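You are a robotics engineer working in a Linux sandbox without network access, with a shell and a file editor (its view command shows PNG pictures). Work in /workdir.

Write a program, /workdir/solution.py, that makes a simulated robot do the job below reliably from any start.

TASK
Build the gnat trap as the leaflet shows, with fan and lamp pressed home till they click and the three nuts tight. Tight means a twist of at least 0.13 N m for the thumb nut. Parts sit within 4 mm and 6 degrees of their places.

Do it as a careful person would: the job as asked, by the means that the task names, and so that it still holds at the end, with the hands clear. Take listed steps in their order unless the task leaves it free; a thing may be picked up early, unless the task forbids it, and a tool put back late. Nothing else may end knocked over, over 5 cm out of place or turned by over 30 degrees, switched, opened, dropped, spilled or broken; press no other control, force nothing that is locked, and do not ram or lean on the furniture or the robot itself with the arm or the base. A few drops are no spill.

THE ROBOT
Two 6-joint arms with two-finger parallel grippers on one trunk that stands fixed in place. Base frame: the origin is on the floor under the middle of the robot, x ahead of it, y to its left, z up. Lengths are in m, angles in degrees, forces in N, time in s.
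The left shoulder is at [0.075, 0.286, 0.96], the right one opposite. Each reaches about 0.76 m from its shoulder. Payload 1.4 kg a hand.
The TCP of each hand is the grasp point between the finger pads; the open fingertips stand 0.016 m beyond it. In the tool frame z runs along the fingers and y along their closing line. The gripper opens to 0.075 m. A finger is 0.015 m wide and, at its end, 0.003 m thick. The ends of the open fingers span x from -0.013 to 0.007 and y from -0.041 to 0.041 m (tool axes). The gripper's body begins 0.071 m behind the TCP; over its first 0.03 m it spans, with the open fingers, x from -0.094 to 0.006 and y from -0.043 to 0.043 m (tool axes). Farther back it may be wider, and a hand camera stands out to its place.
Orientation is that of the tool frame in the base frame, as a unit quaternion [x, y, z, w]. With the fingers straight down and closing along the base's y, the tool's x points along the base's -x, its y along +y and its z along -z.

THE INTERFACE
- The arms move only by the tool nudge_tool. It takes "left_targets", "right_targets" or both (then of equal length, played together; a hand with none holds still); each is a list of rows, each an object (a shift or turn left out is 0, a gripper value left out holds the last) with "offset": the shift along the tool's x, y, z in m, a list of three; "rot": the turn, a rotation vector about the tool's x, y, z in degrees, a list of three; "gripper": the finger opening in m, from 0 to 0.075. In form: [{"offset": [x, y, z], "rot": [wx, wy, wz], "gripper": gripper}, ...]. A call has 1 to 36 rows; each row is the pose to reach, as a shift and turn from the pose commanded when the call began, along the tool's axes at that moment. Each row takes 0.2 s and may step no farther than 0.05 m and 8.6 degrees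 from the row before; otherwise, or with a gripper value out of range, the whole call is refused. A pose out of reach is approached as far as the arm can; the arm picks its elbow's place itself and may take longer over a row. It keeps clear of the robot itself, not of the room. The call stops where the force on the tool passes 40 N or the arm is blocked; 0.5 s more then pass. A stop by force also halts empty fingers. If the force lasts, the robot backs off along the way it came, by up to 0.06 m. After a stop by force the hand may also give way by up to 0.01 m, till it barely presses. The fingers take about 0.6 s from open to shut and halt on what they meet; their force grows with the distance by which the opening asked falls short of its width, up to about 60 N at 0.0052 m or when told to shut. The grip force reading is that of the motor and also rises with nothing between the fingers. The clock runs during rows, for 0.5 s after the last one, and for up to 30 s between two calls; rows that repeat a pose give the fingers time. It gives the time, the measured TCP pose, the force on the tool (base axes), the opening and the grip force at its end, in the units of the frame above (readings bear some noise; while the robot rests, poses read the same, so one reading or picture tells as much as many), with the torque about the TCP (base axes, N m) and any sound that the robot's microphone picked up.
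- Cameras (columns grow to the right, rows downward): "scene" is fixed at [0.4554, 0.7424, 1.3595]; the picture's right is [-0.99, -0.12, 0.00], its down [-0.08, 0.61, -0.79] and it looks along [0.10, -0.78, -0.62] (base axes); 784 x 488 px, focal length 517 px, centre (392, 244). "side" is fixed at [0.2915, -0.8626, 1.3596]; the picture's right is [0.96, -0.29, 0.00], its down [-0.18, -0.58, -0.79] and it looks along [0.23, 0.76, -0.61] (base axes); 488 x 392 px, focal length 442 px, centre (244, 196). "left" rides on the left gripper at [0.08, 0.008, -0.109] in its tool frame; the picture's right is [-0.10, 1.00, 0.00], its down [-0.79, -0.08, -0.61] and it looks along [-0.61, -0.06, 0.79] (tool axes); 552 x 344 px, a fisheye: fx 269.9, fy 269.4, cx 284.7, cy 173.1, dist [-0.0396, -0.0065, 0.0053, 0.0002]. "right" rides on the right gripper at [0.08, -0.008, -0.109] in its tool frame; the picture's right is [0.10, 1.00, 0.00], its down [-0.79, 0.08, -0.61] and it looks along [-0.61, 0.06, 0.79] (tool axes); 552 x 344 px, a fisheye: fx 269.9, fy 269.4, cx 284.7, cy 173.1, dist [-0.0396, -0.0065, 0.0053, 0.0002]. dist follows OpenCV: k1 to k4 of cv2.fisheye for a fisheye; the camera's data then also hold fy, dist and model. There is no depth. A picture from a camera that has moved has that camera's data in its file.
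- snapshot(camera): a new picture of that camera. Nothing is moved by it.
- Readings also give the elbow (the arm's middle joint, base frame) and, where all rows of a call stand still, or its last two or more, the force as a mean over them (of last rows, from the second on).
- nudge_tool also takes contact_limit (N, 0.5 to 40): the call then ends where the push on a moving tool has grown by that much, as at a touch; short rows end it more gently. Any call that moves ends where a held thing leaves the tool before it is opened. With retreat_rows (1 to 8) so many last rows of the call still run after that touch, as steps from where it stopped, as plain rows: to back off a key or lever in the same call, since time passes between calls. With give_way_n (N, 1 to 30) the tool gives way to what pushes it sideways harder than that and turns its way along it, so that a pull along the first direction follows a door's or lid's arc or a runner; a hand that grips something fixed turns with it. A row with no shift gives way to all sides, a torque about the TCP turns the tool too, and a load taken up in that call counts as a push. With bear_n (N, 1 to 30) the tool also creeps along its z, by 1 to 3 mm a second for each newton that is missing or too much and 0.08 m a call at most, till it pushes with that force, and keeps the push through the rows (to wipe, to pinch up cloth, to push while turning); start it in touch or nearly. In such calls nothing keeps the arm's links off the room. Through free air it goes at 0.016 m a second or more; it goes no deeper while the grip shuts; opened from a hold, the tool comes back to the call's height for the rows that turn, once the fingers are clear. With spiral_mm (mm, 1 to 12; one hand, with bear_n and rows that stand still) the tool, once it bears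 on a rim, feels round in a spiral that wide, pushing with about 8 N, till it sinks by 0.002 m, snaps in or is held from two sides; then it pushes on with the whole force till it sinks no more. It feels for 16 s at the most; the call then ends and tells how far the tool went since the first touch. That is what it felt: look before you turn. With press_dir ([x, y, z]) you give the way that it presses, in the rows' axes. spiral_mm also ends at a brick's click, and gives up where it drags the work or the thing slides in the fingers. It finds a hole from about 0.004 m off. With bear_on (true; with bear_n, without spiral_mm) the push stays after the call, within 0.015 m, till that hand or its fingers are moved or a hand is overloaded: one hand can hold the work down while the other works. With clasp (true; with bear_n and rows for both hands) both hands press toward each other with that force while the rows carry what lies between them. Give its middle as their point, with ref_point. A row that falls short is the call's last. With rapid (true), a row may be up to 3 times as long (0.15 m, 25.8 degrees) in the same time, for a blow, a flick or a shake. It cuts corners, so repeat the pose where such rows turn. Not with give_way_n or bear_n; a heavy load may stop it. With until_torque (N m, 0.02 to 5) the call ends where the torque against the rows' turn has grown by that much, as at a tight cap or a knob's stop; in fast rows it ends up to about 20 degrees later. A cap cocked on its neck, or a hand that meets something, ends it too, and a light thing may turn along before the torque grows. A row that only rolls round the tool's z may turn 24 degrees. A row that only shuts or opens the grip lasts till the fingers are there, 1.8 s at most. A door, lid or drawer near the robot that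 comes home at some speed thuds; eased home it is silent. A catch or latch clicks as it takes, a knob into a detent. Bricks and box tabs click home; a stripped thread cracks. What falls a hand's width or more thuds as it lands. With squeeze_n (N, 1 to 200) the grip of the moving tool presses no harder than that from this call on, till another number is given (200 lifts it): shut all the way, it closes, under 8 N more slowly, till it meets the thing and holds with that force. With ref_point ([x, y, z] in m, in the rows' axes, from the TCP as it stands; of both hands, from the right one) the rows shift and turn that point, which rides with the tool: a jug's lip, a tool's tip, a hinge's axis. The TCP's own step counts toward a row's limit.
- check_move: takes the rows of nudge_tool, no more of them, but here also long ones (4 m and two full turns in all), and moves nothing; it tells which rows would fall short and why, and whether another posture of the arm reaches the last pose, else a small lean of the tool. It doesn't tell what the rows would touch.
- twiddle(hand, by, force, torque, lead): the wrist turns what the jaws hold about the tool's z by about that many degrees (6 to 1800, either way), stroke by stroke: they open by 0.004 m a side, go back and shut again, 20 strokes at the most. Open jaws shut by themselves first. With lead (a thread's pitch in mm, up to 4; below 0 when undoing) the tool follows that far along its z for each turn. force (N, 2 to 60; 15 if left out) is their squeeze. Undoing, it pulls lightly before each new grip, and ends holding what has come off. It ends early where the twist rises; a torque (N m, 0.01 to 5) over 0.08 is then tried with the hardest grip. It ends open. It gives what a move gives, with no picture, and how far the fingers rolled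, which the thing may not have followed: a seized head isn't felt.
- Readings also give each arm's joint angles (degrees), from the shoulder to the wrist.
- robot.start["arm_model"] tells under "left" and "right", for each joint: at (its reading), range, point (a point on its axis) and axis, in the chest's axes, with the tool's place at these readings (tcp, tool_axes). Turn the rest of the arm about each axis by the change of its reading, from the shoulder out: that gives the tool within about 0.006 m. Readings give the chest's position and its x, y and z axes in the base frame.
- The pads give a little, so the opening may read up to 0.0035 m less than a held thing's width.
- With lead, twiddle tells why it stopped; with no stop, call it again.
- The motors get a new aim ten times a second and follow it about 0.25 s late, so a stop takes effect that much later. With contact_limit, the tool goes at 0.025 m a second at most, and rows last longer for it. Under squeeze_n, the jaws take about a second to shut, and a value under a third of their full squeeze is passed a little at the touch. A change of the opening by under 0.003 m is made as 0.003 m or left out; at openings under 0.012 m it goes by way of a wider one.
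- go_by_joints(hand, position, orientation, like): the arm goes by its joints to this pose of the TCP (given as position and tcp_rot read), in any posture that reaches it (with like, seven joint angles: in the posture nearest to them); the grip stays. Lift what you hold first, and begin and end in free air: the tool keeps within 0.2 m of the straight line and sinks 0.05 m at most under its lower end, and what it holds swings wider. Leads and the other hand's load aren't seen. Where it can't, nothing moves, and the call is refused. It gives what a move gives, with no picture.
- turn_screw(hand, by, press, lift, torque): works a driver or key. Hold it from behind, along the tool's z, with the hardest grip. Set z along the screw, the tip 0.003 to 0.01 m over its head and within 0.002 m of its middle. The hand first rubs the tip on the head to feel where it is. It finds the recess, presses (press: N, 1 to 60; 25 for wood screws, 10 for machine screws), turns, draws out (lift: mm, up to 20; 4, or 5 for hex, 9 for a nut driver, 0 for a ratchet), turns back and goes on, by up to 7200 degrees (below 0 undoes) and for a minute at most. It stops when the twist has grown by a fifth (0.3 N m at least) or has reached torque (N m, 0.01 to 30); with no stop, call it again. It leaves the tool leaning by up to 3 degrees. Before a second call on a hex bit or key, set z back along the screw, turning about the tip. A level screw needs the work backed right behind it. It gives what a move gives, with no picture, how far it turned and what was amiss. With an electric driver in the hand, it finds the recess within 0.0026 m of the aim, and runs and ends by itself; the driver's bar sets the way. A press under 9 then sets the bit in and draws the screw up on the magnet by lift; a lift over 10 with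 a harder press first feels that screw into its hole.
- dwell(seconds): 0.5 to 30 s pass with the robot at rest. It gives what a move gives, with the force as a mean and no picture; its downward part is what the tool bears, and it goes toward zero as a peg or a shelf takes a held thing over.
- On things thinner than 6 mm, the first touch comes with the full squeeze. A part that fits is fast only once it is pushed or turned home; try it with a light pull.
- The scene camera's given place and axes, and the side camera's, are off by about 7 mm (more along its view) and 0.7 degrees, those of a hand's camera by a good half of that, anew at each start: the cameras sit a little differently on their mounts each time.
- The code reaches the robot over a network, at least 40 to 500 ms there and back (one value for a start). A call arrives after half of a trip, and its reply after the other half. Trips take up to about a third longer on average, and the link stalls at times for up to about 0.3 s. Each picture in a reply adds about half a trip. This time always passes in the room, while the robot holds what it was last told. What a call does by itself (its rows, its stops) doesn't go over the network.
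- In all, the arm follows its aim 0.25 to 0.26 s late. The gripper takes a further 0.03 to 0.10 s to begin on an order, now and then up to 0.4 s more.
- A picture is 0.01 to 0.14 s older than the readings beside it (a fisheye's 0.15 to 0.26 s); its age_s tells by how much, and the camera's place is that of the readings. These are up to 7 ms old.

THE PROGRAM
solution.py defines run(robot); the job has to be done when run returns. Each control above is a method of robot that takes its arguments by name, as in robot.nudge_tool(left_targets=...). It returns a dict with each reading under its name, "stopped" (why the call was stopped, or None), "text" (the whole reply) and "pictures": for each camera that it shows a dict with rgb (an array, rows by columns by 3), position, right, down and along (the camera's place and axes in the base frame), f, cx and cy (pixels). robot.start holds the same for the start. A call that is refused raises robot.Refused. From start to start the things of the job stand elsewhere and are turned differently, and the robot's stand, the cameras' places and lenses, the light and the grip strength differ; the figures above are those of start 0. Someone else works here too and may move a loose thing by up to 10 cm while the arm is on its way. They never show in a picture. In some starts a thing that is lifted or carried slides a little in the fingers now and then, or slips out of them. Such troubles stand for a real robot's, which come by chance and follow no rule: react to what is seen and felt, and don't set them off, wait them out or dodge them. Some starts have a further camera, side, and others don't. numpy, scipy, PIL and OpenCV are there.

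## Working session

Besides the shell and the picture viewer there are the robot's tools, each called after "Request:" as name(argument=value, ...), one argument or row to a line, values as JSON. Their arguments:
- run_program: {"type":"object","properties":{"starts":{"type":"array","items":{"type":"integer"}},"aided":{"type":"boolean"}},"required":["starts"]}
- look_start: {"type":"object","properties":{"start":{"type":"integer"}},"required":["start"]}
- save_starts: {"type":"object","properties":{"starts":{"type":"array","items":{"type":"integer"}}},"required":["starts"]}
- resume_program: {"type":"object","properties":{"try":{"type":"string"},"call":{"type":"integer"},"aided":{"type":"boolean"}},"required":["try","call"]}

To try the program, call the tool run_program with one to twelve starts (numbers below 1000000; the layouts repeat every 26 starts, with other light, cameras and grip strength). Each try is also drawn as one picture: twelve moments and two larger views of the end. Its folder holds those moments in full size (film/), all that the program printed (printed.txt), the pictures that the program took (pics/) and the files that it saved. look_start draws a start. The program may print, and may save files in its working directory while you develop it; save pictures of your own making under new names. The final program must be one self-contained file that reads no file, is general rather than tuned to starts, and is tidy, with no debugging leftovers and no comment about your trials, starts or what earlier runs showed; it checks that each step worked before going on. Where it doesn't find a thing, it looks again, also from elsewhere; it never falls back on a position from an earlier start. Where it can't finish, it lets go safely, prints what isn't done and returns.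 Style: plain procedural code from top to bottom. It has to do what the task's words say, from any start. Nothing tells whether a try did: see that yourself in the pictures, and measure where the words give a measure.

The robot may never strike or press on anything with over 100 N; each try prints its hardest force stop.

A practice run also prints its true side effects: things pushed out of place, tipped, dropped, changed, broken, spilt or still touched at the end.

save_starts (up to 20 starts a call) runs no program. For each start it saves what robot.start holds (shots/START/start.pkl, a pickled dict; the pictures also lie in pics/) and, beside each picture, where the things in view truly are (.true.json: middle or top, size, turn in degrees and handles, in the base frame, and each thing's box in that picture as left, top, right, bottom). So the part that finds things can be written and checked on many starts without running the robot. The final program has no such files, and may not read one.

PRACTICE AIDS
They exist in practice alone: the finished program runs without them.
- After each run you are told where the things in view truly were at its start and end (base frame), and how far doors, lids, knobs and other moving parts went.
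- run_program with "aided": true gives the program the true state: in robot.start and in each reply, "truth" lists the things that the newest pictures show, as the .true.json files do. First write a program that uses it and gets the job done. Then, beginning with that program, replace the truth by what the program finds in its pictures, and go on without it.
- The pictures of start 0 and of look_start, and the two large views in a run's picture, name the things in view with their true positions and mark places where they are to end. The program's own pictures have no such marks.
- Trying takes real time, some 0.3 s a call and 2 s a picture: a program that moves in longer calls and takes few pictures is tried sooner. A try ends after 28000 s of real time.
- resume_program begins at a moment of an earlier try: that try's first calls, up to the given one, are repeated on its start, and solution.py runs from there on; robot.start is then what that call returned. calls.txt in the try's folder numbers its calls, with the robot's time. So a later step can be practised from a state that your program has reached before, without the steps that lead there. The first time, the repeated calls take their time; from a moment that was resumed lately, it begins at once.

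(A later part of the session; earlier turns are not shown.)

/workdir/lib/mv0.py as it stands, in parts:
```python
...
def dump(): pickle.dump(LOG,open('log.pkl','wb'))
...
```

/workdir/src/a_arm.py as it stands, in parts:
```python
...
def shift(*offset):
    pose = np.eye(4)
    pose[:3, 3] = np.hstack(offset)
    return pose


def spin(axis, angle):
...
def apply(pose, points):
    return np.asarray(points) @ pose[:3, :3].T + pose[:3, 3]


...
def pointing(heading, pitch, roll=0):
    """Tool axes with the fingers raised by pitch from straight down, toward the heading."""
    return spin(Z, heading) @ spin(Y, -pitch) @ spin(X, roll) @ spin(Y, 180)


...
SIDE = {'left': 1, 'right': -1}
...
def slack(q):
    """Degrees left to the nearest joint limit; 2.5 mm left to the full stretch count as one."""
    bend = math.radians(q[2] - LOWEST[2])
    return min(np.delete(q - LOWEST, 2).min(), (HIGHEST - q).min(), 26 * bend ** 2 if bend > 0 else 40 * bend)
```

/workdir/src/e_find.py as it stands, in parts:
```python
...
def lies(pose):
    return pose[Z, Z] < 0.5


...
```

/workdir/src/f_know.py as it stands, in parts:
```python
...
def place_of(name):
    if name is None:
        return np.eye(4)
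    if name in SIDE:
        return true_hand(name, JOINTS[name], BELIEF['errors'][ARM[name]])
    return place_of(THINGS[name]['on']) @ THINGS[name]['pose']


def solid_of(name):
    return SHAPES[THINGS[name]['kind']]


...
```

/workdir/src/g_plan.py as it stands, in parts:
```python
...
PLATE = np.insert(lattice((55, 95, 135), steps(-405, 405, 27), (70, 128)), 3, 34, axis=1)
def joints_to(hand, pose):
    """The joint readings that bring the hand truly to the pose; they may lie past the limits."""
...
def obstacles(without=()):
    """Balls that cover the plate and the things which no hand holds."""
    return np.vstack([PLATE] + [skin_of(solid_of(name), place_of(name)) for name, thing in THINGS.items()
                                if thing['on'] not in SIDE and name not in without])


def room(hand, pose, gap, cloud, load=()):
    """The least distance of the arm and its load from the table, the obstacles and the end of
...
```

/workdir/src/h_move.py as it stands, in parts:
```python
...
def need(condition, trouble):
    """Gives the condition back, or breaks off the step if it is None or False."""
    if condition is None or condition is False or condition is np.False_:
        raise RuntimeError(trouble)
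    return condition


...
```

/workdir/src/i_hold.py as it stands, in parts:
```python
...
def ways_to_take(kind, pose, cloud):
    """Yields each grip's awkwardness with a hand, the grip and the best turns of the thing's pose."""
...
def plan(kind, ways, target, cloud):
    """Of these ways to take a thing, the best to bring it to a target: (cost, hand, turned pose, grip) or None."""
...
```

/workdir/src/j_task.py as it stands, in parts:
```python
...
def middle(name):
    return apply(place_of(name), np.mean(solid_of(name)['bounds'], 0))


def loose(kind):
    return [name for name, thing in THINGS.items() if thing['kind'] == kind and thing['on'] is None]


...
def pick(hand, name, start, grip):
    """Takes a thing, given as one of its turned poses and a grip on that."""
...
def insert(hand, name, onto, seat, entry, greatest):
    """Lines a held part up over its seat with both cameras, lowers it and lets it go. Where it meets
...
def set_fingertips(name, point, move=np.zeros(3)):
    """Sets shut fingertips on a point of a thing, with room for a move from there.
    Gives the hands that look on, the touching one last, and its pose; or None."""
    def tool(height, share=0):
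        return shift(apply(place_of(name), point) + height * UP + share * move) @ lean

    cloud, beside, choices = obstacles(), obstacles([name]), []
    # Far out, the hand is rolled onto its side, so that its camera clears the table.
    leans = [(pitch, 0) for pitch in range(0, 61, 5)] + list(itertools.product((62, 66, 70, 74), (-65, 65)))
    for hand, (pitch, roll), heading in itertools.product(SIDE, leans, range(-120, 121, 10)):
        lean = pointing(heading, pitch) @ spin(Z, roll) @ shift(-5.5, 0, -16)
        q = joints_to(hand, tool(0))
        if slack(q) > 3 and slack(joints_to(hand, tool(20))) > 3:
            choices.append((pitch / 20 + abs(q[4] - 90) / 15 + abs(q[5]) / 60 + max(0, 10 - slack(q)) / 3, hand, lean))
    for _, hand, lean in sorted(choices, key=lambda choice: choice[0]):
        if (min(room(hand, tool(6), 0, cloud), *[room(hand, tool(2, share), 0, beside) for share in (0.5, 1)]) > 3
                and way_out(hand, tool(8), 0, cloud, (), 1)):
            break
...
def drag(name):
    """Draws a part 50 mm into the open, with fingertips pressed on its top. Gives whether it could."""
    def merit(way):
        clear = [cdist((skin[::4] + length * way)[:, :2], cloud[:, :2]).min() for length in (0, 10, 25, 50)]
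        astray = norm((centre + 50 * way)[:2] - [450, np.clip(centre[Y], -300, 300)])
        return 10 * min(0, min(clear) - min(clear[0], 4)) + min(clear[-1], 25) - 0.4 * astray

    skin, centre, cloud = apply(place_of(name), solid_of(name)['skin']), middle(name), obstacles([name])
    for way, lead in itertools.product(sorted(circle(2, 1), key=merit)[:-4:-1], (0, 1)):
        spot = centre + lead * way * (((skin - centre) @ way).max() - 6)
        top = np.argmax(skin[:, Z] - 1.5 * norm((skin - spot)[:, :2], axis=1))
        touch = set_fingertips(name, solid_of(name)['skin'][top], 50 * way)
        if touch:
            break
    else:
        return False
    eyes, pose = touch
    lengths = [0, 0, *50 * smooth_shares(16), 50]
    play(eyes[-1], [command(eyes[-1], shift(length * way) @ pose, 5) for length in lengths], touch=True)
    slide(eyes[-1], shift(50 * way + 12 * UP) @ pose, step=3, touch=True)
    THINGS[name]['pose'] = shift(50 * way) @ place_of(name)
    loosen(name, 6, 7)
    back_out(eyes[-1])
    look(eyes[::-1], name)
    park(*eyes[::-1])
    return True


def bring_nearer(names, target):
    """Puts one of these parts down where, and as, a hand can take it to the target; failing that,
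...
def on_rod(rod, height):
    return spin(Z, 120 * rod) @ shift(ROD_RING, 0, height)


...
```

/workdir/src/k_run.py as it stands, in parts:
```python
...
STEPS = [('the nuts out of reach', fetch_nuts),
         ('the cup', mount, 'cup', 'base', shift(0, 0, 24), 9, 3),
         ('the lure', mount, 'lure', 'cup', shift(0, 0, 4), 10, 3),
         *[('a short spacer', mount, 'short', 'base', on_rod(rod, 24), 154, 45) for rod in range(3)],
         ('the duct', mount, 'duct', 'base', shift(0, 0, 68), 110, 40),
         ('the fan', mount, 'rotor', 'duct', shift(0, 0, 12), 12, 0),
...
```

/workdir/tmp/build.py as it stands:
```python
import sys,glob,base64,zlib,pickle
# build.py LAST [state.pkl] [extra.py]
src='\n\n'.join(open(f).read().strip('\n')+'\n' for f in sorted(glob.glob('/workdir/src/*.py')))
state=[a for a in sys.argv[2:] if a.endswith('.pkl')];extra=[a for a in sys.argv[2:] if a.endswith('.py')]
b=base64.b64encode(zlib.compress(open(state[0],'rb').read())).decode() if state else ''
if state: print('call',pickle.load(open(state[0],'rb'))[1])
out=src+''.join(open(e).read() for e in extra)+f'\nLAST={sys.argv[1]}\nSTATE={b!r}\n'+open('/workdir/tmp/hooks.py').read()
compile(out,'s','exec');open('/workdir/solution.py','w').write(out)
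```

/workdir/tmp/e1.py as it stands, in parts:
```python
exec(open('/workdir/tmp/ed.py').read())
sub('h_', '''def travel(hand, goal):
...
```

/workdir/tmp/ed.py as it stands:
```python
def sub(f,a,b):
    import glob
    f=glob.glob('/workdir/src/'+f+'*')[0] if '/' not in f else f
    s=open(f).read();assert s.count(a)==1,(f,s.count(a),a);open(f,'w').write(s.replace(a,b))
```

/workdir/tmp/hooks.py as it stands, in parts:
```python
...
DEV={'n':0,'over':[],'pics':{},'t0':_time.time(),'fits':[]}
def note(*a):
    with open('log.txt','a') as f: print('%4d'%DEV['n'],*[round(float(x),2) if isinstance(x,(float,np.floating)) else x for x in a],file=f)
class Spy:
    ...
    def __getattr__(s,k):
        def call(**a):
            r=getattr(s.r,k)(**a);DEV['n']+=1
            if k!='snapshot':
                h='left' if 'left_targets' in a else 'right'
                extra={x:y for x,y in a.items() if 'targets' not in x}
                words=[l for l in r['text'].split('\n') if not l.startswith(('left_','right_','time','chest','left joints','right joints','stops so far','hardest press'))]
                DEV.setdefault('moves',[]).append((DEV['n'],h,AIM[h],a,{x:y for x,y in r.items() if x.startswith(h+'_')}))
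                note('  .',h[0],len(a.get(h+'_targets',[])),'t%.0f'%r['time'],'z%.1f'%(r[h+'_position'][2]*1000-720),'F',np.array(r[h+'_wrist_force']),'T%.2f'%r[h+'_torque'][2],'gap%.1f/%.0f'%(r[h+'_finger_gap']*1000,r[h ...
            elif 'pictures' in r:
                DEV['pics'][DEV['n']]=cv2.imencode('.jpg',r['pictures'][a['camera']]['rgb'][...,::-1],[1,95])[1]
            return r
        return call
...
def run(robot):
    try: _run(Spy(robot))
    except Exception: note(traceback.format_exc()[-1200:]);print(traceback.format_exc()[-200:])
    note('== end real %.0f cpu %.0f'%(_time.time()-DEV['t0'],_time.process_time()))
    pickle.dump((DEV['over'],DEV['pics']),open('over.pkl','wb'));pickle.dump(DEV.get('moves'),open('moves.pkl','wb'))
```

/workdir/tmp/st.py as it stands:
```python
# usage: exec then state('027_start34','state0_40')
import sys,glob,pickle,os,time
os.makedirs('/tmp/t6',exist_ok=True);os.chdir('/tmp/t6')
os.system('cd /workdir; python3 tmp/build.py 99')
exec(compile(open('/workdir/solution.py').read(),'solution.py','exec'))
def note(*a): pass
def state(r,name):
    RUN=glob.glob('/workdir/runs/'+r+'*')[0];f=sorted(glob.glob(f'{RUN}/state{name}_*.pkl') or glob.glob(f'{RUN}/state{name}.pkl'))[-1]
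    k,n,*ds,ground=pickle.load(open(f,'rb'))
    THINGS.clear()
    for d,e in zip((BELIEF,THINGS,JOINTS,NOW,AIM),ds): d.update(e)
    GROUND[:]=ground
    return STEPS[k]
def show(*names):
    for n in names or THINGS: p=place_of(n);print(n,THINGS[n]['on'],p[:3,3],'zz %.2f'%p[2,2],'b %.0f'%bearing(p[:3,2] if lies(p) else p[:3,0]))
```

```bash
cd /workdir; cat > tmp/q9.py <<'EOF'
exec(open('/workdir/tmp/st.py').read())
st=state(sys.argv[1],sys.argv[2]);name=sys.argv[3];show(name,'base','leaflet')
cloud=obstacles([name]);pt=middle(name);pt[2]=apply(place_of(name),solid_of(name)['skin'])[:,2].max()
hand=sys.argv[4];H=range(int(sys.argv[5]),int(sys.argv[5])+71,10)
for roll in (0,-50,-65,-80,50,65,80):
  print(roll,hand,*['%12d'%h for h in H])
  for pitch in range(50,80,4):
    row=[]
    for heading in H:
        tool=shift(pt+[0,0,6])@pointing(heading,pitch)@spin(Z,roll)@shift(-5.5,0,-16)
        s=slack(joints_to(hand,tool));row.append('%4.0f/%3.0f/%3.0f'%(s,room(hand,tool,0,cloud),room(hand,tool,0,PLATE)) if s>-1 else '%4.0f        '%s)
    print('%4d'%pitch,*row)
EOF
python3 tmp/q9.py m37_ 0 'nut 13' right -10; python3 tmp/q9.py m18_ 10 lamp left -50
```

```text
nut 13 None [731.1 -73.3   0.1] zz 1.00 b 0
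base None [575.7 -58.   -0.8] zz 1.00 b 7
leaflet None [832.  -27.4   0. ] zz 0.86 b 1
0 right          -10            0           10           20           30           40           50           60
  50  -11           -7           -4           -3           -5           -8          -13          -20        
  54   -7           -2            1/-10/  3    2/ -4/  8    1/ -4/  0   -3           -8          -16        
  58   -2            3/-15/  8    6/-18/  8    7/-13/  8    5/ -9/  8    2/  7/  7   -4          -12        
  62    2/-25/ -4    7/-16/ -4   10/-26/ -4   11/-18/ -4    9/ -9/ -4    6/ -4/ -4   -0/ -6/ -6   -8        
  66    5/-25/-16   10/-16/-16   14/-35/-16   14/-22/-16   13/-16/-16    9/-16/-16    3/-16/-16   -5        
  70    7/-27/-27   13/-27/-27   16/-37/-27   17/-27/-27   16/-27/-27   12/-27/-27    6/-27/-27   -3        
  74    9/-39/-39   15/-39/-39   19/-39/-39   20/-39/-39   18/-39/-39   14/-39/-39    8/-39/-39   -1/-10/-10
  78   11/-50/-50   16/-50/-50   20/-50/-50   21/-50/-50   19/-50/-50   15/-50/-50    9/-50/-50    0/-50/-50
-50 right          -10            0           10           20           30           40           50           60
  50  -17           -9           -3            1/-17/  1    3/ -9/ 13    3/-12/ 11   -0/-12/ -6   -6        
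  54  -13           -5            1/-28/  5    6/-17/ 16    7/-21/ 16    7/-13/ 16    4/ -9/ 16   -2        
  58   -9           -1/ -9/ -9    5/-28/ 16   10/-21/ 16   12/-29/ 16   11/-13/ 16    8/ -5/ 16    2/  0/  8
  62   -6            3/-17/ 10    9/-25/ 10   13/-26/ 10   15/-34/ 10   14/-13/ 10   11/ -4/ 10    5/  4/ 10
  66   -3            5/-17/  1   12/-20/  1   16/-27/  1   18/-31/  1   17/-10/  1   14/ -4/  1    7/ -3/  1
  70   -1            7/-16/-10   14/-16/-10   18/-24/-10   20/-25/-10   19/-10/-10   16/-10/-10    9/-10/-10
  74    0/-24/-21    9/-21/-21   15/-21/-21   20/-21/-21   22/-24/-21   21/-21/-21   17/-21/-21   11/-21/-21
  78    1/-32/-32    9/-32/-32   16/-32/-32   20/-32/-32   22/-32/-32   21/-32/-32   17/-32/-32   11/-32/-32
-65 right          -10            0           10           20           30           40           50           60
  50  -17           -8           -2            3/-23/ 16    6/-18/ 16    6/-13/ 16    4/-10/ 16   -2        
  54  -13           -4            3/-25/ 13    8/-21/ 16   10/-29/ 16   10/-15/ 16    7/-10/ 16    2/ -1/  8
  58  -10           -1/-11/ -7    6/-23/ 16   11/-18/ 16   14/-37/ 16   14/-16/ 16   11/ -9/ 16    5/  2/ 16
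  62   -7            3/-12/ 11   10/-19/ 16   15/-21/ 16   17/-37/ 16   17/-13/ 16   14/ -7/ 16    8/  5/ 16
  66   -4            5/-13/ 12   12/-16/ 12   17/-20/ 12   19/-29/ 12   19/-11/ 12   16/ -4/ 12   10/  8/ 12
  70   -3            7/-13/  6   14/-13/  6   19/-17/  6   21/-27/  6   21/-11/  6   18/ -2/  6   12/  1/  6
  74   -2            7/-13/ -3   15/-13/ -3   20/-15/ -3   22/-31/ -3   22/-11/ -3   18/ -6/ -3   12/ -5/ -3
  78   -1            8/-13/-13   15/-13/-13   20/-17/-13   22/-33/-13   22/-13/-13   18/-13/-13   13/-13/-13
-80 right          -10            0           10           20           30           40           50           60
  50  -16           -6            1/-21/  1    6/-21/ 16    9/-26/ 16    9/-18/ 16    7/-12/ 16    0/ -3/ -1
  54  -12           -3            5/-20/ 16   10/-17/ 16   13/-36/ 16   13/-19/ 16   10/-10/ 16    2/ -1/  9
  58   -9            1/-13/ -1    8/-18/ 16   13/-17/ 16   16/-39/ 16   16/-17/ 16   13/-10/ 16    4/  2/ 16
  62   -7            3/-13/ 14   11/-15/ 16   16/-17/ 16   19/-32/ 16   19/-13/ 16   16/ -7/ 16    7/  1/ 16
  66   -5            5/-13/ 10   13/-13/ 10   18/-15/ 10   21/-27/ 10   21/-11/ 10   18/ -4/ 10   10/ -3/ 10
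  70   -3            6/-13/  4   14/-13/  4   19/-13/  4   22/-32/  4   22/-11/  4   19/-10/  4   13/ -7/  4
  74   -3            7/-15/ -2   14/-13/ -2   19/-13/ -2   22/-36/ -2   22/-13/ -2   19/-13/ -2   13/-11/ -2
  78   -3            6/-18/ -8   14/-13/ -8   19/-14/ -8   22/-38/ -8   22/-13/ -8   19/-13/ -8   13/-13/ -8
50 right          -10            0           10           20           30           40           50           60
  50    1/ -8/  1    3/ -6/ 13    3/  6/ 11    0/ -3/ -3   -5          -11          -19          -29        
  54    5/-15/ 16    7/-18/ 16    7/ -3/ 16    5/  5/ 16    0/ -3/ -3   -7          -15          -26        
  58    9/-21/ 16   11/-28/ 16   11/ -8/ 16    9/ -1/ 16    4/ -5/ 16   -3          -12          -22        
  62   12/-23/ 10   15/-36/ 10   15/-11/ 10   12/ -7/ 10    8/-11/ 10    1/ -7/  0   -8          -19        
  66   15/-22/  1   18/-35/  1   18/-13/  1   15/-13/  1   10/-13/  1    3/-13/  1   -6          -17        
  70   17/-18/-10   20/-29/-10   20/-12/-10   17/-13/-10   13/-13/-10    5/-13/-10   -4          -15        
  74   18/-21/-21   21/-28/-21   21/-21/-21   19/-21/-21   14/-21/-21    7/-21/-21   -2          -13        
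  78   19/-32/-32   22/-32/-32   22/-32/-32   20/-32/-32   15/-32/-32    7/-32/-32   -2          -12        
65 right          -10            0           10           20           30           40           50           60
  50    4/-16/ 16    6/-13/ 16    5/  5/ 16    2/ 10/ 10   -3          -10          -19          -30        
  54    8/-24/ 16   10/-22/ 16   10/ -1/ 16    7/ 14/ 16    1/  4/  4   -6          -16          -27        
  58   12/-29/ 16   14/-29/ 16   13/ -4/ 16   10/  8/ 16    5/  8/ 16   -3          -12          -24        
  62   15/-28/ 16   17/-30/ 16   17/ -5/ 16   13/  2/ 16    8/  1/ 16    0/ -1/ -1   -9          -21        
  66   17/-24/ 12   19/-28/ 12   19/ -5/ 12   16/ -4/ 12   10/ -5/ 12    3/ -5/ 12   -7          -19        
  70   19/-18/  6   21/-26/  6   21/-11/  6   18/-11/  6   12/-10/  6    4/-11/  6   -5          -17        
  74   20/-14/ -3   22/-31/ -3   22/-13/ -3   19/-13/ -3   13/-13/ -3    5/-14/ -3   -4          -16        
  78   20/-13/-13   22/-35/-13   22/-13/-13   19/-13/-13   13/-13/-13    6/-13/-13   -4          -15        
80 right          -10            0           10           20           30           40           50           60
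  50    8/-25/ 16    9/-18/ 16    8/  4/ 16    5/ 11/ 16   -1/-10/-10   -9          -18          -30        
  54   11/-31/ 16   13/-25/ 16   12/ -0/ 16    9/  8/ 16    3/ 14/ 14   -5          -15          -27        
  58   14/-32/ 16   16/-27/ 16   16/ -2/ 16   12/  5/ 16    6/ 16/ 16   -2          -12          -24        
  62   17/-27/ 16   19/-26/ 16   18/ -3/ 16   15/  2/ 16    9/ 14/ 16    1/  1/  1   -9          -21        
  66   19/-21/ 10   21/-24/ 10   20/ -8/ 10   17/ -2/ 10   11/  8/ 10    3/  5/ 10   -8          -19        
  70   20/-17/  4   22/-29/  4   21/-13/  4   18/ -2/  4   12/  2/  4    4/ -2/  4   -6          -18        
  74   20/-17/ -2   22/-33/ -2   22/-13/ -2   18/ -5/ -2   12/ -5/ -2    4/-10/ -2   -6          -17        
  78   20/-16/ -8   22/-36/ -8   21/-13/ -8   18/-12/ -8   12/-11/ -8    4/-14/ -8   -6          -17        
lamp None [754.3 126.   11.4] zz -0.15 b -46
base None [581.   82.4  -1.5] zz 1.00 b -3
leaflet None [838.1  11.2   0. ] zz 0.87 b -4
0 left          -50          -40          -30          -20          -10            0           10           20
  50  -25          -19          -16          -14          -14          -16          -19          -25        
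  54  -21          -14          -10           -8           -8          -10          -14          -21        
  58  -16          -10           -6           -3           -3           -6          -10          -16        
  62  -13           -6           -1           -0/-13/ -4   -0/-14/ -6   -1           -6          -13        
  66   -9           -2            1/ -8/ -8    4/-13/ -8    4/-26/ -8    1/-31/ -8   -2           -9        
  70   -7           -2            4/-19/-19    7/-19/-19    7/-26/-19    4/-35/-19   -2           -7        
  74   -5            2/-31/-31    7/-31/-31    9/-31/-31    9/-31/-31    7/-31/-31    2/-31/-31   -5        
  78   -3            3/-42/-42    8/-42/-42   11/-42/-42   11/-42/-42    8/-42/-42    3/-42/-42   -3        
-50 left          -50          -40          -30          -20          -10            0           10           20
  50  -33          -24          -17          -11           -8           -7           -8          -12        
  54  -29          -19          -12           -7           -3           -2           -4           -8        
  58  -25          -15           -8           -2            0/-13/ -4    1/ -8/  1   -3           -4        
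  62  -22          -12           -4            0/-13/ -2    4/-13/ 18    5/-16/ 18    3/-34/ 13   -1/-27/ -7
  66  -19           -9           -1            3/-14/  9    7/-13/  9    8/-17/  9    6/-38/  9    1/-34/  3
  70  -17           -7            0/-13/ -4    6/-13/ -2    9/-13/ -2   10/-15/ -2    8/-31/ -2    3/-27/ -2
  74  -15           -5            2/-13/-13    8/-13/-13   11/-13/-13   12/-18/-13   10/-36/-13    5/-36/-13
  78  -14           -5            3/-24/-24    8/-24/-24   12/-24/-24   13/-24/-24   10/-38/-24    6/-36/-24
-65 left          -50          -40          -30          -20          -10            0           10           20
  50  -33          -23          -15           -9           -5           -4           -5           -8        
  54  -29          -19          -11           -5           -1/-10/-10   -2           -0/ -7/ -6   -4        
  58  -26          -15           -7           -1            2/-12/  8    3/ -9/ 17    2/-26/ 10   -1/-23/ -8
  62  -23          -12           -4            1/-13/  4    5/-13/ 24    7/-11/ 24    6/-35/ 24    1/-32/  4
  66  -20          -10           -2            4/-13/ 20    8/-13/ 20    9/-10/ 20    8/-31/ 20    4/-26/ 19
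  70  -18           -8           -1            6/-12/ 14   10/-14/ 14   11/-12/ 14   10/-35/ 14    6/-35/ 14
  74  -17           -7            1/-12/  1    7/-14/  5   11/-13/  5   13/-15/  5   11/-37/  5    7/-34/  5
  78  -17           -7            1/-14/ -6    8/-13/ -6   12/-14/ -6   13/-17/ -6   11/-37/ -6    7/-39/ -6
-80 left          -50          -40          -30          -20          -10            0           10           20
  50  -32          -22          -13           -7           -2           -1/ -8/ -8   -1           -5        
  54  -28          -18           -9           -3            1/ -6/ -0    2/ -4/ 11    1/-21/  5   -1        
  58  -25          -15           -6           -1/-10/-10    4/ -6/ 21    6/ -8/ 24    5/-32/ 24    1/-29/  1
  62  -23          -12           -3            3/-14/ 12    7/ -7/ 24    9/ -7/ 24    8/-31/ 24    4/-27/ 17
  66  -21          -10           -1            5/-14/ 18    9/ -8/ 18   11/ -8/ 18   10/-33/ 18    6/-35/ 18
  70  -19           -9           -4            6/-13/ 12   11/ -9/ 12   12/-11/ 12   11/-37/ 12    7/-34/ 12
  74  -18           -8            0/-14/ -3    7/-13/  6   11/-11/  6   13/-13/  6   12/-37/  6    8/-38/  6
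  78  -18           -8            0/-14/ -3    7/-12/ -0   11/-11/ -0   13/-19/ -0   12/-38/ -0    7/-39/ -0
50 left          -50          -40          -30          -20          -10            0           10           20
  50  -12           -8           -7           -8          -11          -17          -24          -33        
  54   -8           -4           -2           -3           -7          -12          -19          -28        
  58   -4           -3            1/ -9/  1    0/-20/ -4   -2           -8          -15          -25        
  62   -1/ -7/ -7    3/ -1/ 13    5/-14/ 18    4/-36/ 18    0/-24/ -2   -4          -12          -22        
  66    1/  4/  4    6/ -2/  9    8/-11/  9    7/-34/  9    3/-25/  9   -1           -9          -19        
  70    4/ -2/ -2    8/ -2/ -2   10/ -7/ -2    9/-26/ -2    6/-25/ -2    0/-26/ -4   -7          -17        
  74    5/-13/-13   10/-13/-13   12/-13/-13   11/-33/-13    7/-36/-13    2/-38/-13   -5          -15        
  78    6/-24/-24   11/-24/-24   13/-24/-24   12/-33/-24    8/-38/-24    2/-38/-24   -5          -14        
65 left          -50          -40          -30          -20          -10            0           10           20
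  50   -8           -5           -4           -5           -9          -15          -23          -33        
  54   -4           -0/ -6/ -6   -2           -1/-10/-10   -5          -11          -19          -29        
  58   -1/ -8/ -8    2/ -5/ 10    3/-19/ 17    2/-32/  8   -1           -7          -15          -26        
  62    1/  1/  5    6/-10/ 24    7/-18/ 24    5/-39/ 24    1/-32/  3   -4          -12          -23        
  66    4/  3/ 20    8/-11/ 20    9/-14/ 20    8/-32/ 20    4/-25/ 20   -2          -10          -20        
  70    6/  5/ 14   10/-10/ 14   11/-13/ 14   10/-35/ 14    6/-35/ 14   -2           -8          -18        
  74    7/  5/  5   11/ -8/  5   13/-14/  5   11/-38/  5    7/-36/  5    1/-39/ -0   -7          -17        
  78    7/ -6/ -6   11/ -7/ -6   13/-13/ -6   12/-37/ -6    8/-38/ -6    1/-39/ -6   -7          -17        
80 left          -50          -40          -30          -20          -10            0           10           20
  50   -5           -1           -1/ -9/ -8   -2           -7          -13          -22          -32        
  54   -1            2/ -9/  5    2/-20/ 10    1/-26/ -1   -3           -9          -18          -28        
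  58    1/  2/  2    5/ -8/ 24    6/-22/ 24    4/-38/ 21   -0/-36/ -5   -6          -15          -25        
  62    4/  6/ 18    8/ -7/ 24    9/-18/ 24    7/-34/ 24    3/-29/ 11   -3          -12          -23        
  66    6/  7/ 18   10/ -6/ 18   11/-16/ 18    9/-35/ 18    5/-35/ 18   -1          -10          -21        
  70    7/  3/ 12   11/ -6/ 12   12/-17/ 12   11/-38/ 12    6/-35/ 12   -4           -9          -19        
  74    8/ -2/  6   12/ -5/  6   13/-17/  6   11/-38/  6    7/-39/  6    0/-39/ -3   -8          -18        
  78    8/ -6/ -0   12/ -8/ -0   13/-22/ -0   11/-38/ -0    7/-38/ -0    0/-38/ -4   -8          -18        
```

```bash
cd /workdir; cat > tmp/e.py <<'EOF'
exec(open('/workdir/tmp/ed.py').read())
sub('j_','itertools.product((62, 66, 70, 74), (-65, 65))','itertools.product((52, 57, 62, 67), (-78, 78))')
sub('j_','itertools.product(SIDE, leans, range(-120, 121, 10))','itertools.product(SIDE, leans, range(-120, 121, 8))')
sub('j_','key=merit)[:-4:-1]','key=merit)[:-8:-1]')
EOF
python3 tmp/e.py; python3 tmp/build.py 99;  (python3 tmp/mock.py 37 > tmp/m1.txt 2>&1 &  python3 tmp/mock.py 18 > tmp/m2.txt 2>&1; wait); cat tmp/m1.txt tmp/m2.txt
```

```text
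37 calls 586 t 1479 cpu 149 press nut 13 R 52|cup L 60 1.5|lure R 25 1.1|short 19 R 60 1.4|short 17 R 60 1.0|short 18 R 60 1.6|duct L 58 1.7|rotor L 54 1.8|press grid L 67|grid L 54 2.1|lamp R 90 2.2|long 15 R 50 0.8|long 14 R 35 0.6|long 16 R 30 0.5|roof R 45 0.8|nut 11 R 45 2.2|turn nut 11 R 55 70.0 -20.0|nut 12 R 30 1.7|turn nut 12 R 45 80.0 -20.0|nut 13 R 54 2.6|turn nut 13 R 35 60.0 -40.0
18 calls 628 t 1573 cpu 179 cup L 60 1.7|lure L 25 1.1|short 14 L 60 1.5|short 16 R 60 1.2|short 13 R 60 1.8|duct L 58 2.0|rotor L 25 1.1|grid L 30 1.4|press lamp L 57|press lamp L 60|press lamp L 45|relay lamp L [469.7 307.9 11. ] 3|lamp L 90 1.5|long 17 L 50 0.8|long 18 L 30 0.5|long 15 L 35 0.6|roof R 50 0.8|relay nut 9 R [ 507. -206.8 0. ] 3|nut 9 L 50 2.3|turn nut 9 L 55 25.0 -65.0|nut 10 R 52 2.2|turn nut 10 L 35 20.0 -80.0|nut 12 R 35 2.1|turn nut 12 L 45 20.0 -80.0
```

```bash
cd /workdir; cat > tmp/e.py <<'EOF'
exec(open('/workdir/tmp/ed.py').read())
sub('/workdir/tmp/hooks.py',"""            elif 'pictures' in r:
""","""            elif 'pictures' in r:
                DEV.setdefault('truth',{})[DEV['n']]=r.get('truth')
""")
sub('/workdir/tmp/hooks.py',"pickle.dump(DEV.get('moves'),open('moves.pkl','wb'))","pickle.dump(DEV.get('moves'),open('moves.pkl','wb'));pickle.dump(DEV.get('truth'),open('truth.pkl','wb'))")
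EOF
python3 tmp/e.py; cat > tmp/x6.py <<'EOF'

def test():
    for name in loose('short'):
        if lies(place_of(name)):
            seat=on_rod(0,24);cloud=obstacles([name])
            cost,hand,start,grip=need(plan('short',ways_to_take('short',place_of(name),cloud),(place_of('base')@seat,154,45),cloud),'no plan')
            note('plan',name,hand,round(math.degrees(math.acos(-grip[Z,Z]))),cost)
            pick(hand,name,start,grip);insert(hand,name,'base',seat,154,45);return
    for name,h in (('grid',96),('lamp',107)):
        target=(place_of('base')@shift(0,0,h),12,0)
        for _ in range(5):
            cloud=obstacles([name]);note('now',name,place_of(name)[:3,3],place_of(name)[:3,2])
            if plan(name,ways_to_take(name,place_of(name),cloud),target,cloud): break
            need(bring_nearer([name],target),'cannot')
STEPS[1:]=[('test',test)]
EOF
python3 tmp/build.py 99 tmp/x6.py
```

```text
(no output)
```

Request:
run_program(
  starts=[37,18,17,19,36,33],
  aided=true,
)

```text
start 37: the program ran to its end; ended at 218 s after 67 calls; force stops 0; side effects: none; picture: runs/030_start37/film.png
truly, at the start (base frame, m): gnat trap base middle [0.579, -0.06, 0.807], turned -83.0 degrees; catch cup middle [0.475, 0.157, 0.74], turned 90.0 degrees; scent lure middle [0.394, 0.131, 0.732], turned 4.0 degrees; fan duct middle [0.654, 0.141, 0.737], turned 148.0 degrees; lamp grid middle [0.788, 0.389, 0.732], turned 96.0 degrees; rain roof middle [0.698, -0.285, 0.736], turned 154.0 degrees; short spacer middle [0.415, -0.418, 0.742], turned 19.0 degrees; long spacer middle [0.466, -0.223, 0.774], turned -90.0 degrees; short spacer middle [0.538, -0.319, 0.742], turned 153.0 degrees; long spacer middle [0.466, -0.273, 0.774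], turned -90.0 degrees; short spacer middle [0.482, -0.505, 0.742], turned 58.0 degrees; long spacer middle [0.466, -0.323, 0.774], turned -90.0 degrees; fan rotor middle [0.471, 0.298, 0.73], turned -101.0 degrees; violet lamp middle [0.441, 0.047, 0.731], turned -137.0 degrees; thumb nut middle [0.435, -0.13, 0.726], turned -69.0 degrees; thumb nut middle [0.734, -0.075, 0.726], turned 85.0 degrees
truly, at the end (base frame, m): gnat trap base middle [0.579, -0.06, 0.807], turned -83.0 degrees; catch cup middle [0.475, 0.157, 0.74], turned 90.0 degrees; scent lure middle [0.394, 0.131, 0.732], turned 4.0 degrees; fan duct middle [0.654, 0.141, 0.737], turned 148.0 degrees; lamp grid middle [0.751, 0.365, 0.732], turned 95.0 degrees; rain roof middle [0.698, -0.285, 0.736], turned 154.0 degrees; short spacer middle [0.415, -0.418, 0.742], turned 19.0 degrees; long spacer middle [0.466, -0.223, 0.774], turned -90.0 degrees; short spacer middle [0.538, -0.319, 0.742], turned 153.0 degrees; long spacer middle [0.466, -0.273, 0.774], turned -90.0 degrees; short spacer middle [0.482, -0.505, 0.742], turned 58.0 degrees; long spacer middle [0.466, -0.323, 0.774], turned -90.0 degrees; fan rotor middle [0.471, 0.298, 0.73], turned -101.0 degrees; violet lamp middle [0.441, 0.047, 0.731], turned -137.0 degrees; thumb nut middle [0.435, -0.13, 0.726], turned -69.0 degrees; thumb nut middle [0.696, -0.096, 0.726], turned 84.0 degrees
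The gnat trap is built.

start 18: the program ran to its end; ended at 968 s after 311 calls; force stops 0; side effects: none; picture: runs/030_start18/film.png
truly, at the start (base frame, m): gnat trap base middle [0.578, 0.095, 0.807], turned -92.0 degrees; catch cup middle [0.525, 0.326, 0.74], turned -103.0 degrees; scent lure middle [0.429, 0.468, 0.732], turned -64.0 degrees; fan duct middle [0.684, 0.301, 0.737], turned 33.0 degrees; lamp grid middle [0.617, 0.498, 0.732], turned 119.0 degrees; rain roof middle [0.703, -0.195, 0.736], turned 5.0 degrees; short spacer middle [0.397, 0.22, 0.742], turned -96.0 degrees; long spacer middle [0.467, -0.041, 0.774], turned -88.0 degrees; short spacer middle [0.671, -0.03, 0.742], turned -75.0 degrees; long spacer middle [0.469, -0.091, 0.774], turned -88.0 degrees; short spacer middle [0.53, -0.083, 0.742], turned 70.0 degrees; long spacer middle [0.47, -0.14, 0.774], turned -88.0 degrees; fan rotor middle [0.495, 0.447, 0.73], turned -5.0 degrees; violet lamp middle [0.766, 0.126, 0.731], turned -129.0 degrees; thumb nut middle [0.514, -0.294, 0.726], turned 23.0 degrees; thumb nut middle [0.426, -0.302, 0.726], turned -164.0 degrees
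truly, at the end (base frame, m): gnat trap base middle [0.578, 0.095, 0.807], turned -92.0 degrees; catch cup middle [0.525, 0.326, 0.74], turned -103.0 degrees; scent lure middle [0.429, 0.468, 0.732], turned -64.0 degrees; fan duct middle [0.684, 0.301, 0.737], turned 33.0 degrees; lamp grid middle [0.617, 0.498, 0.732], turned 119.0 degrees; rain roof middle [0.703, -0.195, 0.736], turned 5.0 degrees; short spacer middle [0.397, 0.22, 0.742], turned -96.0 degrees; long spacer middle [0.467, -0.041, 0.774], turned -88.0 degrees; short spacer middle [0.671, -0.03, 0.742], turned -75.0 degrees; long spacer middle [0.469, -0.091, 0.774], turned -88.0 degrees; short spacer middle [0.53, -0.083, 0.742], turned 70.0 degrees; long spacer middle [0.47, -0.14, 0.774], turned -88.0 degrees; fan rotor middle [0.495, 0.447, 0.73], turned -5.0 degrees; violet lamp middle [0.775, 0.121, 0.731], turned -111.0 degrees; thumb nut middle [0.514, -0.294, 0.726], turned 23.0 degrees; thumb nut middle [0.426, -0.302, 0.726], turned -164.0 degrees
Trouble with test: a part is not where it was.
Trouble with test: cannot.
Trouble with test: cannot.
Trouble with test: cannot.
Trouble with test: cannot.
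Trouble with test: cannot.
Not done: test

start 17: the program ran to its end; ended at 185 s after 80 calls; force stops 0; side effects: none; picture: runs/030_start17/film.png
truly, at the start (base frame, m): gnat trap base middle [0.535, -0.008, 0.807], turned -89.0 degrees; catch cup middle [0.434, 0.143, 0.74], turned 106.0 degrees; scent lure middle [0.402, 0.251, 0.732], turned 174.0 degrees; fan duct middle [0.62, 0.193, 0.737], turned -138.0 degrees; lamp grid middle [0.576, 0.373, 0.732], turned -135.0 degrees; rain roof middle [0.653, -0.231, 0.736], turned 109.0 degrees; short spacer middle [0.432, -0.366, 0.727], turned 169.0 degrees; long spacer middle [0.464, -0.207, 0.774], turned -79.0 degrees; short spacer middle [0.523, -0.419, 0.742], turned -127.0 degrees; long spacer middle [0.474, -0.256, 0.774], turned -79.0 degrees; short spacer middle [0.35, -0.397, 0.742], turned 171.0 degrees; long spacer middle [0.484, -0.305, 0.774], turned -79.0 degrees; fan rotor middle [0.429, 0.336, 0.73], turned -60.0 degrees; violet lamp middle [0.374, -0.118, 0.731], turned -176.0 degrees; thumb nut middle [0.417, -0.406, 0.726], turned 144.0 degrees; thumb nut middle [0.461, -0.391, 0.726], turned 174.0 degrees
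truly, at the end (base frame, m): gnat trap base middle [0.535, -0.008, 0.807], turned -90.0 degrees; catch cup middle [0.434, 0.143, 0.74], turned 106.0 degrees; scent lure middle [0.402, 0.251, 0.732], turned 174.0 degrees; fan duct middle [0.62, 0.193, 0.737], turned -138.0 degrees; lamp grid middle [0.576, 0.373, 0.732], turned -135.0 degrees; rain roof middle [0.653, -0.231, 0.736], turned 109.0 degrees; short spacer middle [0.599, -0.008, 0.766], turned 38.0 degrees; long spacer middle [0.464, -0.207, 0.774], turned -79.0 degrees; short spacer middle [0.523, -0.419, 0.742], turned -127.0 degrees; long spacer middle [0.474, -0.256, 0.774], turned -79.0 degrees; short spacer middle [0.35, -0.397, 0.742], turned 171.0 degrees; long spacer middle [0.484, -0.305, 0.774], turned -79.0 degrees; fan rotor middle [0.429, 0.336, 0.73], turned -60.0 degrees; violet lamp middle [0.374, -0.118, 0.731], turned -176.0 degrees; thumb nut middle [0.417, -0.406, 0.726], turned 144.0 degrees; thumb nut middle [0.461, -0.391, 0.726], turned 174.0 degrees
The gnat trap is built.

start 19: the program ran to its end; ended at 218 s after 76 calls; force stops 0; side effects: none; picture: runs/030_start19/film.png
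truly, at the start (base frame, m): gnat trap base middle [0.49, -0.06, 0.807], turned -90.0 degrees; catch cup middle [0.364, 0.135, 0.74], turned 25.0 degrees; scent lure middle [0.27, 0.012, 0.732], turned 149.0 degrees; fan duct middle [0.576, 0.112, 0.737], turned -85.0 degrees; lamp grid middle [0.566, 0.394, 0.732], turned 171.0 degrees; rain roof middle [0.545, -0.275, 0.736], turned -110.0 degrees; short spacer middle [0.28, -0.193, 0.727], turned 33.0 degrees; long spacer middle [0.372, -0.243, 0.774], turned -94.0 degrees; short spacer middle [0.379, -0.134, 0.742], turned -3.0 degrees; long spacer middle [0.369, -0.293, 0.774], turned -94.0 degrees; short spacer middle [0.43, -0.42, 0.742], turned -101.0 degrees; long spacer middle [0.365, -0.342, 0.774], turned -94.0 degrees; fan rotor middle [0.445, 0.268, 0.73], turned -61.0 degrees; violet lamp middle [0.312, -0.107, 0.731], turned -122.0 degrees; thumb nut middle [0.543, -0.523, 0.726], turned 110.0 degrees; thumb nut middle [0.472, -0.453, 0.726], turned -164.0 degrees
truly, at the end (base frame, m): gnat trap base middle [0.49, -0.06, 0.807], turned -90.0 degrees; catch cup middle [0.364, 0.135, 0.74], turned 25.0 degrees; scent lure middle [0.27, 0.012, 0.732], turned 149.0 degrees; fan duct middle [0.576, 0.112, 0.737], turned -85.0 degrees; lamp grid middle [0.566, 0.394, 0.732], turned 171.0 degrees; rain roof middle [0.545, -0.275, 0.736], turned -110.0 degrees; short spacer middle [0.554, -0.06, 0.766], turned 30.0 degrees; long spacer middle [0.373, -0.243, 0.774], turned -94.0 degrees; short spacer middle [0.379, -0.134, 0.742], turned -3.0 degrees; long spacer middle [0.369, -0.293, 0.774], turned -94.0 degrees; short spacer middle [0.43, -0.42, 0.742], turned -101.0 degrees; long spacer middle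 [0.366, -0.343, 0.774], turned -94.0 degrees; fan rotor middle [0.445, 0.268, 0.73], turned -61.0 degrees; violet lamp middle [0.312, -0.107, 0.731], turned -122.0 degrees; thumb nut middle [0.543, -0.523, 0.726], turned 110.0 degrees; thumb nut middle [0.472, -0.453, 0.726], turned -164.0 degrees
The gnat trap is built.

start 36: the program ran to its end; ended at 84 s after 40 calls; force stops 0; side effects: none; picture: runs/030_start36/film.png
truly, at the start (base frame, m): gnat trap base middle [0.588, 0.008, 0.807], turned 178.0 degrees; catch cup middle [0.36, 0.039, 0.74], turned 121.0 degrees; scent lure middle [0.552, 0.142, 0.732], turned 67.0 degrees; fan duct middle [0.5, 0.343, 0.737], turned -172.0 degrees; lamp grid middle [0.33, 0.239, 0.732], turned 95.0 degrees; rain roof middle [0.528, -0.332, 0.736], turned -106.0 degrees; short spacer middle [0.491, -0.177, 0.742], turned -93.0 degrees; long spacer middle [0.372, -0.224, 0.774], turned -95.0 degrees; short spacer middle [0.521, -0.11, 0.742], turned 163.0 degrees; long spacer middle [0.368, -0.273, 0.774], turned -95.0 degrees; short spacer middle [0.448, -0.511, 0.742], turned -2.0 degrees; long spacer middle [0.364, -0.323, 0.774], turned -95.0 degrees; fan rotor middle [0.445, 0.21, 0.73], turned 171.0 degrees; violet lamp middle [0.3, -0.105, 0.731], turned 141.0 degrees; thumb nut middle [0.613, -0.497, 0.726], turned 65.0 degrees; thumb nut middle [0.524, -0.525, 0.726], turned 9.0 degrees
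truly, at the end (base frame, m): gnat trap base middle [0.588, 0.008, 0.807], turned 178.0 degrees; catch cup middle [0.36, 0.039, 0.74], turned 121.0 degrees; scent lure middle [0.552, 0.142, 0.732], turned 67.0 degrees; fan duct middle [0.5, 0.343, 0.737], turned -172.0 degrees; lamp grid middle [0.33, 0.239, 0.732], turned 95.0 degrees; rain roof middle [0.528, -0.332, 0.736], turned -106.0 degrees; short spacer middle [0.491, -0.177, 0.742], turned -93.0 degrees; long spacer middle [0.372, -0.224, 0.774], turned -95.0 degrees; short spacer middle [0.521, -0.11, 0.742], turned 163.0 degrees; long spacer middle [0.368, -0.273, 0.774], turned -95.0 degrees; short spacer middle [0.448, -0.511, 0.742], turned -2.0 degrees; long spacer middle [0.364, -0.323, 0.774], turned -95.0 degrees; fan rotor middle [0.445, 0.21, 0.73], turned 171.0 degrees; violet lamp middle [0.3, -0.105, 0.731], turned 141.0 degrees; thumb nut middle [0.613, -0.497, 0.726], turned 65.0 degrees; thumb nut middle [0.524, -0.525, 0.726], turned 9.0 degrees
The gnat trap is built.

start 33: the program ran to its end; ended at 84 s after 40 calls; force stops 0; side effects: none; picture: runs/030_start33/film.png
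truly, at the start (base frame, m): gnat trap base middle [0.492, -0.059, 0.807], turned -90.0 degrees; catch cup middle [0.378, 0.103, 0.74], turned -78.0 degrees; scent lure middle [0.342, -0.108, 0.732], turned -46.0 degrees; fan duct middle [0.544, 0.183, 0.737], turned 81.0 degrees; lamp grid middle [0.466, 0.364, 0.732], turned -67.0 degrees; rain roof middle [0.644, -0.338, 0.736], turned 152.0 degrees; short spacer middle [0.501, -0.226, 0.742], turned -168.0 degrees; long spacer middle [0.428, -0.218, 0.774], turned -113.0 degrees; short spacer middle [0.412, -0.379, 0.742], turned 101.0 degrees; long spacer middle [0.409, -0.264, 0.774], turned -113.0 degrees; short spacer middle [0.498, -0.484, 0.742], turned 47.0 degrees; long spacer middle [0.39, -0.311, 0.774], turned -113.0 degrees; fan rotor middle [0.346, 0.209, 0.73], turned -19.0 degrees; violet lamp middle [0.298, -0.038, 0.731], turned 143.0 degrees; thumb nut middle [0.46, -0.386, 0.726], turned 137.0 degrees; thumb nut middle [0.618, -0.063, 0.726], turned -121.0 degrees
truly, at the end (base frame, m): gnat trap base middle [0.492, -0.059, 0.807], turned -90.0 degrees; catch cup middle [0.378, 0.103, 0.74], turned -78.0 degrees; scent lure middle [0.342, -0.108, 0.732], turned -46.0 degrees; fan duct middle [0.544, 0.183, 0.737], turned 81.0 degrees; lamp grid middle [0.466, 0.364, 0.732], turned -67.0 degrees; rain roof middle [0.644, -0.338, 0.736], turned 152.0 degrees; short spacer middle [0.501, -0.226, 0.742], turned -168.0 degrees; long spacer middle [0.428, -0.218, 0.774], turned -113.0 degrees; short spacer middle [0.412, -0.379, 0.742], turned 101.0 degrees; long spacer middle [0.409, -0.264, 0.774], turned -113.0 degrees; short spacer middle [0.498, -0.484, 0.742], turned 47.0 degrees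; long spacer middle [0.39, -0.311, 0.774], turned -113.0 degrees; fan rotor middle [0.346, 0.209, 0.73], turned -19.0 degrees; violet lamp middle [0.298, -0.038, 0.731], turned 143.0 degrees; thumb nut middle [0.46, -0.386, 0.726], turned 137.0 degrees; thumb nut middle [0.618, -0.063, 0.726], turned -121.0 degrees
The gnat trap is built.
```

```bash
cd /workdir; cat tmp/lg.sh; W=230 bash tmp/lg.sh 030_start18 40 66
```

```text
#!/bin/bash
# lg.sh run from to [grep -v pattern]
awk -v a=$2 -v b=$3 '$1+0>=a && $1+0<=b' /workdir/runs/$1*/log.txt | sed -E 's/(left|right) joints allow.*: \[[^]]*\]//; s/ +/ /g; s/\[ /[/g; s/\. /, /g; s/-0,/0,/g; s/True/+/; s/stops so far: [0-9]+, the hardest at [0-9]+ N//; s/ , / /' | grep -vE "${4:-XXX}" | cut -c1-${W:-200}
 40 r 19 t99 z280.3 F [0.5 -0.3 1.1] T-0.03 gap75.0/0 
 40 find trap 0.95 [581.7 82.4 -1.7] 1.0
 40 find roof 1.04 [698.4 -213.2 -0.2] 1.0
 40 find duct 0.93 [700.3 272.5 -1, ] 1.0
 40 find rack 1.04 [438.4 -103.1 -2.3] 1.0
 40 find block 1.1 [448.9 109.6 -1.8] 1.0
 40 find grid 1.2 [628.8 484.3 -0.7] 1.0
 40 find cup 0.58 [619.6 478.7 0.4] 1.0
 40 find cup 0.82 [534, 314.7 0.6] 1.0
 40 find rotor 1.11 [505.1 435.5 -0.3] 1.0
 40 find lamp 0.89 [758, 125.8 8.4] 0.01
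 40 find lure 1.08 [441, 458.7 -0.8] 1.0
 40 find nut 0.72 [441.1 460, -0.2] 1.0
 40 find nut 1.12 [507.6 -307.4 -0.5] 1.0
 40 find nut 1.11 [419.8 -313.6 -0.3] 1.0
 40 find nut 1.08 [498.8 -257.3 -0.3] 1.0
 40 find long 0.56 [242.3 331.6 0, ] 1.0
 40 find long 1.04 [468.5 -153, 8.9] 1.0
 40 find long 0.98 [467.3 -52.3 8.5] 1.0
 40 find long 0.89 [468, -102.6 8.6] 1.0
 40 find short 1.01 [403.4 211.9 -1, ] 1.0
 40 find short 1.02 [529.5 -96.2 -1.5] 1.0
 40 find short 0.94 [672.6 -46.9 -2, ] 1.0
 40 survey missing []
 40 == step 0 the nuts out of reach real 195 cpu 43
 40 == step 1 test real 196 cpu 44
 40 now grid [628.8 484.3 -0.7] [0, 0, 1.]
 40 now lamp [758, 125.8 8.4] [0.6 -0.8 0, ]
 40 plan press lamp left 57
 41 l 2 t133 z279.2 F [0.3 -0.5 0.2] T-0.03 gap0.0/34 30 
 42 r 2 t134 z280.3 F [0.7 -0.6 -0.2] T-0.02 gap75.0/0 
 43 r 26 t141 z154.8 F [-2.1 -0.7 0.7] T0.01 gap75.0/0 
 44 l 30 t148 z187.7 F [-1, -0.2 1.2] T0.04 gap0.0/34 
 45 l 18 t153 z29.0 F [-2.7 -0.3 0.7] T0.00 gap0.0/34 
 47 see r46 lamp + 0.76 49 [-1.1 -1.1 0.4 0.2 1.3 0, ] chi 1
 47 see l47 lamp + 0.81 75 [-1.1 0.8 0.7 -1.4 1, 0, ] chi 3
 48 l 2 t156 z27.4 F [0.3 -0.4 1.2] T-0.01 gap0.0/34 
 49 l 6 t158 z21.4 F [-1.8 0.4 1.7] T0.01 gap0.0/34 
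 50 l 20 t163 z5.2 F [3.4 -1.7 -0.3] T0.01 gap0.0/34 
 51 l 11 t166 z29.4 F [3.7 -0.6 -1.4] T-0.01 gap0.0/34 
 52 l 4 t168 z53.0 F [2.7 -0.4 -1, ] T-0.03 gap0.0/33 
 54 see l53 lamp None 0.41 95 [-1.9 -6.6 7.3 13.8 0.1 0, ] chi 7 0.53 93 [-2.8 -18.8 11.5 1.8 -0.4 0, ] chi 8
 54 see r54 lamp + 0.59 27 [0, -0.4 4.5 5.3 0.1 0, ] chi 1
 55 l 30 t177 z278.9 F [1.8 0.6 1, ] T-0.03 gap0.0/34 
 56 r 26 t183 z281.5 F [1.9 -1, 0.6] T-0.02 gap75.0/0 
 56 now lamp [735.3 165.1 8.7] [0.6 -0.8 0, ]
 56 plan press lamp left 60
 57 l 2 t187 z278.7 F [1.6 0.7 0.8] T-0.01 gap0.0/35 30 
 58 r 2 t188 z281.5 F [1.2 0.2 -0.4] T0.01 gap75.0/0 
 59 r 25 t194 z158.6 F [-3.1 -0.1 -0.5] T-0.04 gap75.0/0 
 60 l 30 t202 z57.7 F [-3.3 1.7 0.8] T-0.05 gap0.0/34 
 61 l 4 t204 z34.6 F [-7, 1.6 2.2] T0.02 gap0.0/35 
 63 see r62 lamp + 0.51 35 [-1.5 1.7 0.4 1.7 0, 0, ] chi 1
 63 see l63 lamp None 0.35 109 [0.9 -1.1 1.1 -0.4 -0.1 0, ] chi 1 0.55 108 [-3.3 -9.4 10.7 7, -0.5 0.2] chi 8
 64 l 2 t207 z31.5 F [-6.8 2.1 3, ] T0.03 gap0.0/34 
 65 l 5 t209 z25.3 F [4.7 0.5 -1.1] T0.01 gap0.0/34 
 66 l 20 t214 z9.4 F [4.5 0.1 1.3] T-0.10 gap0.0/34 
```

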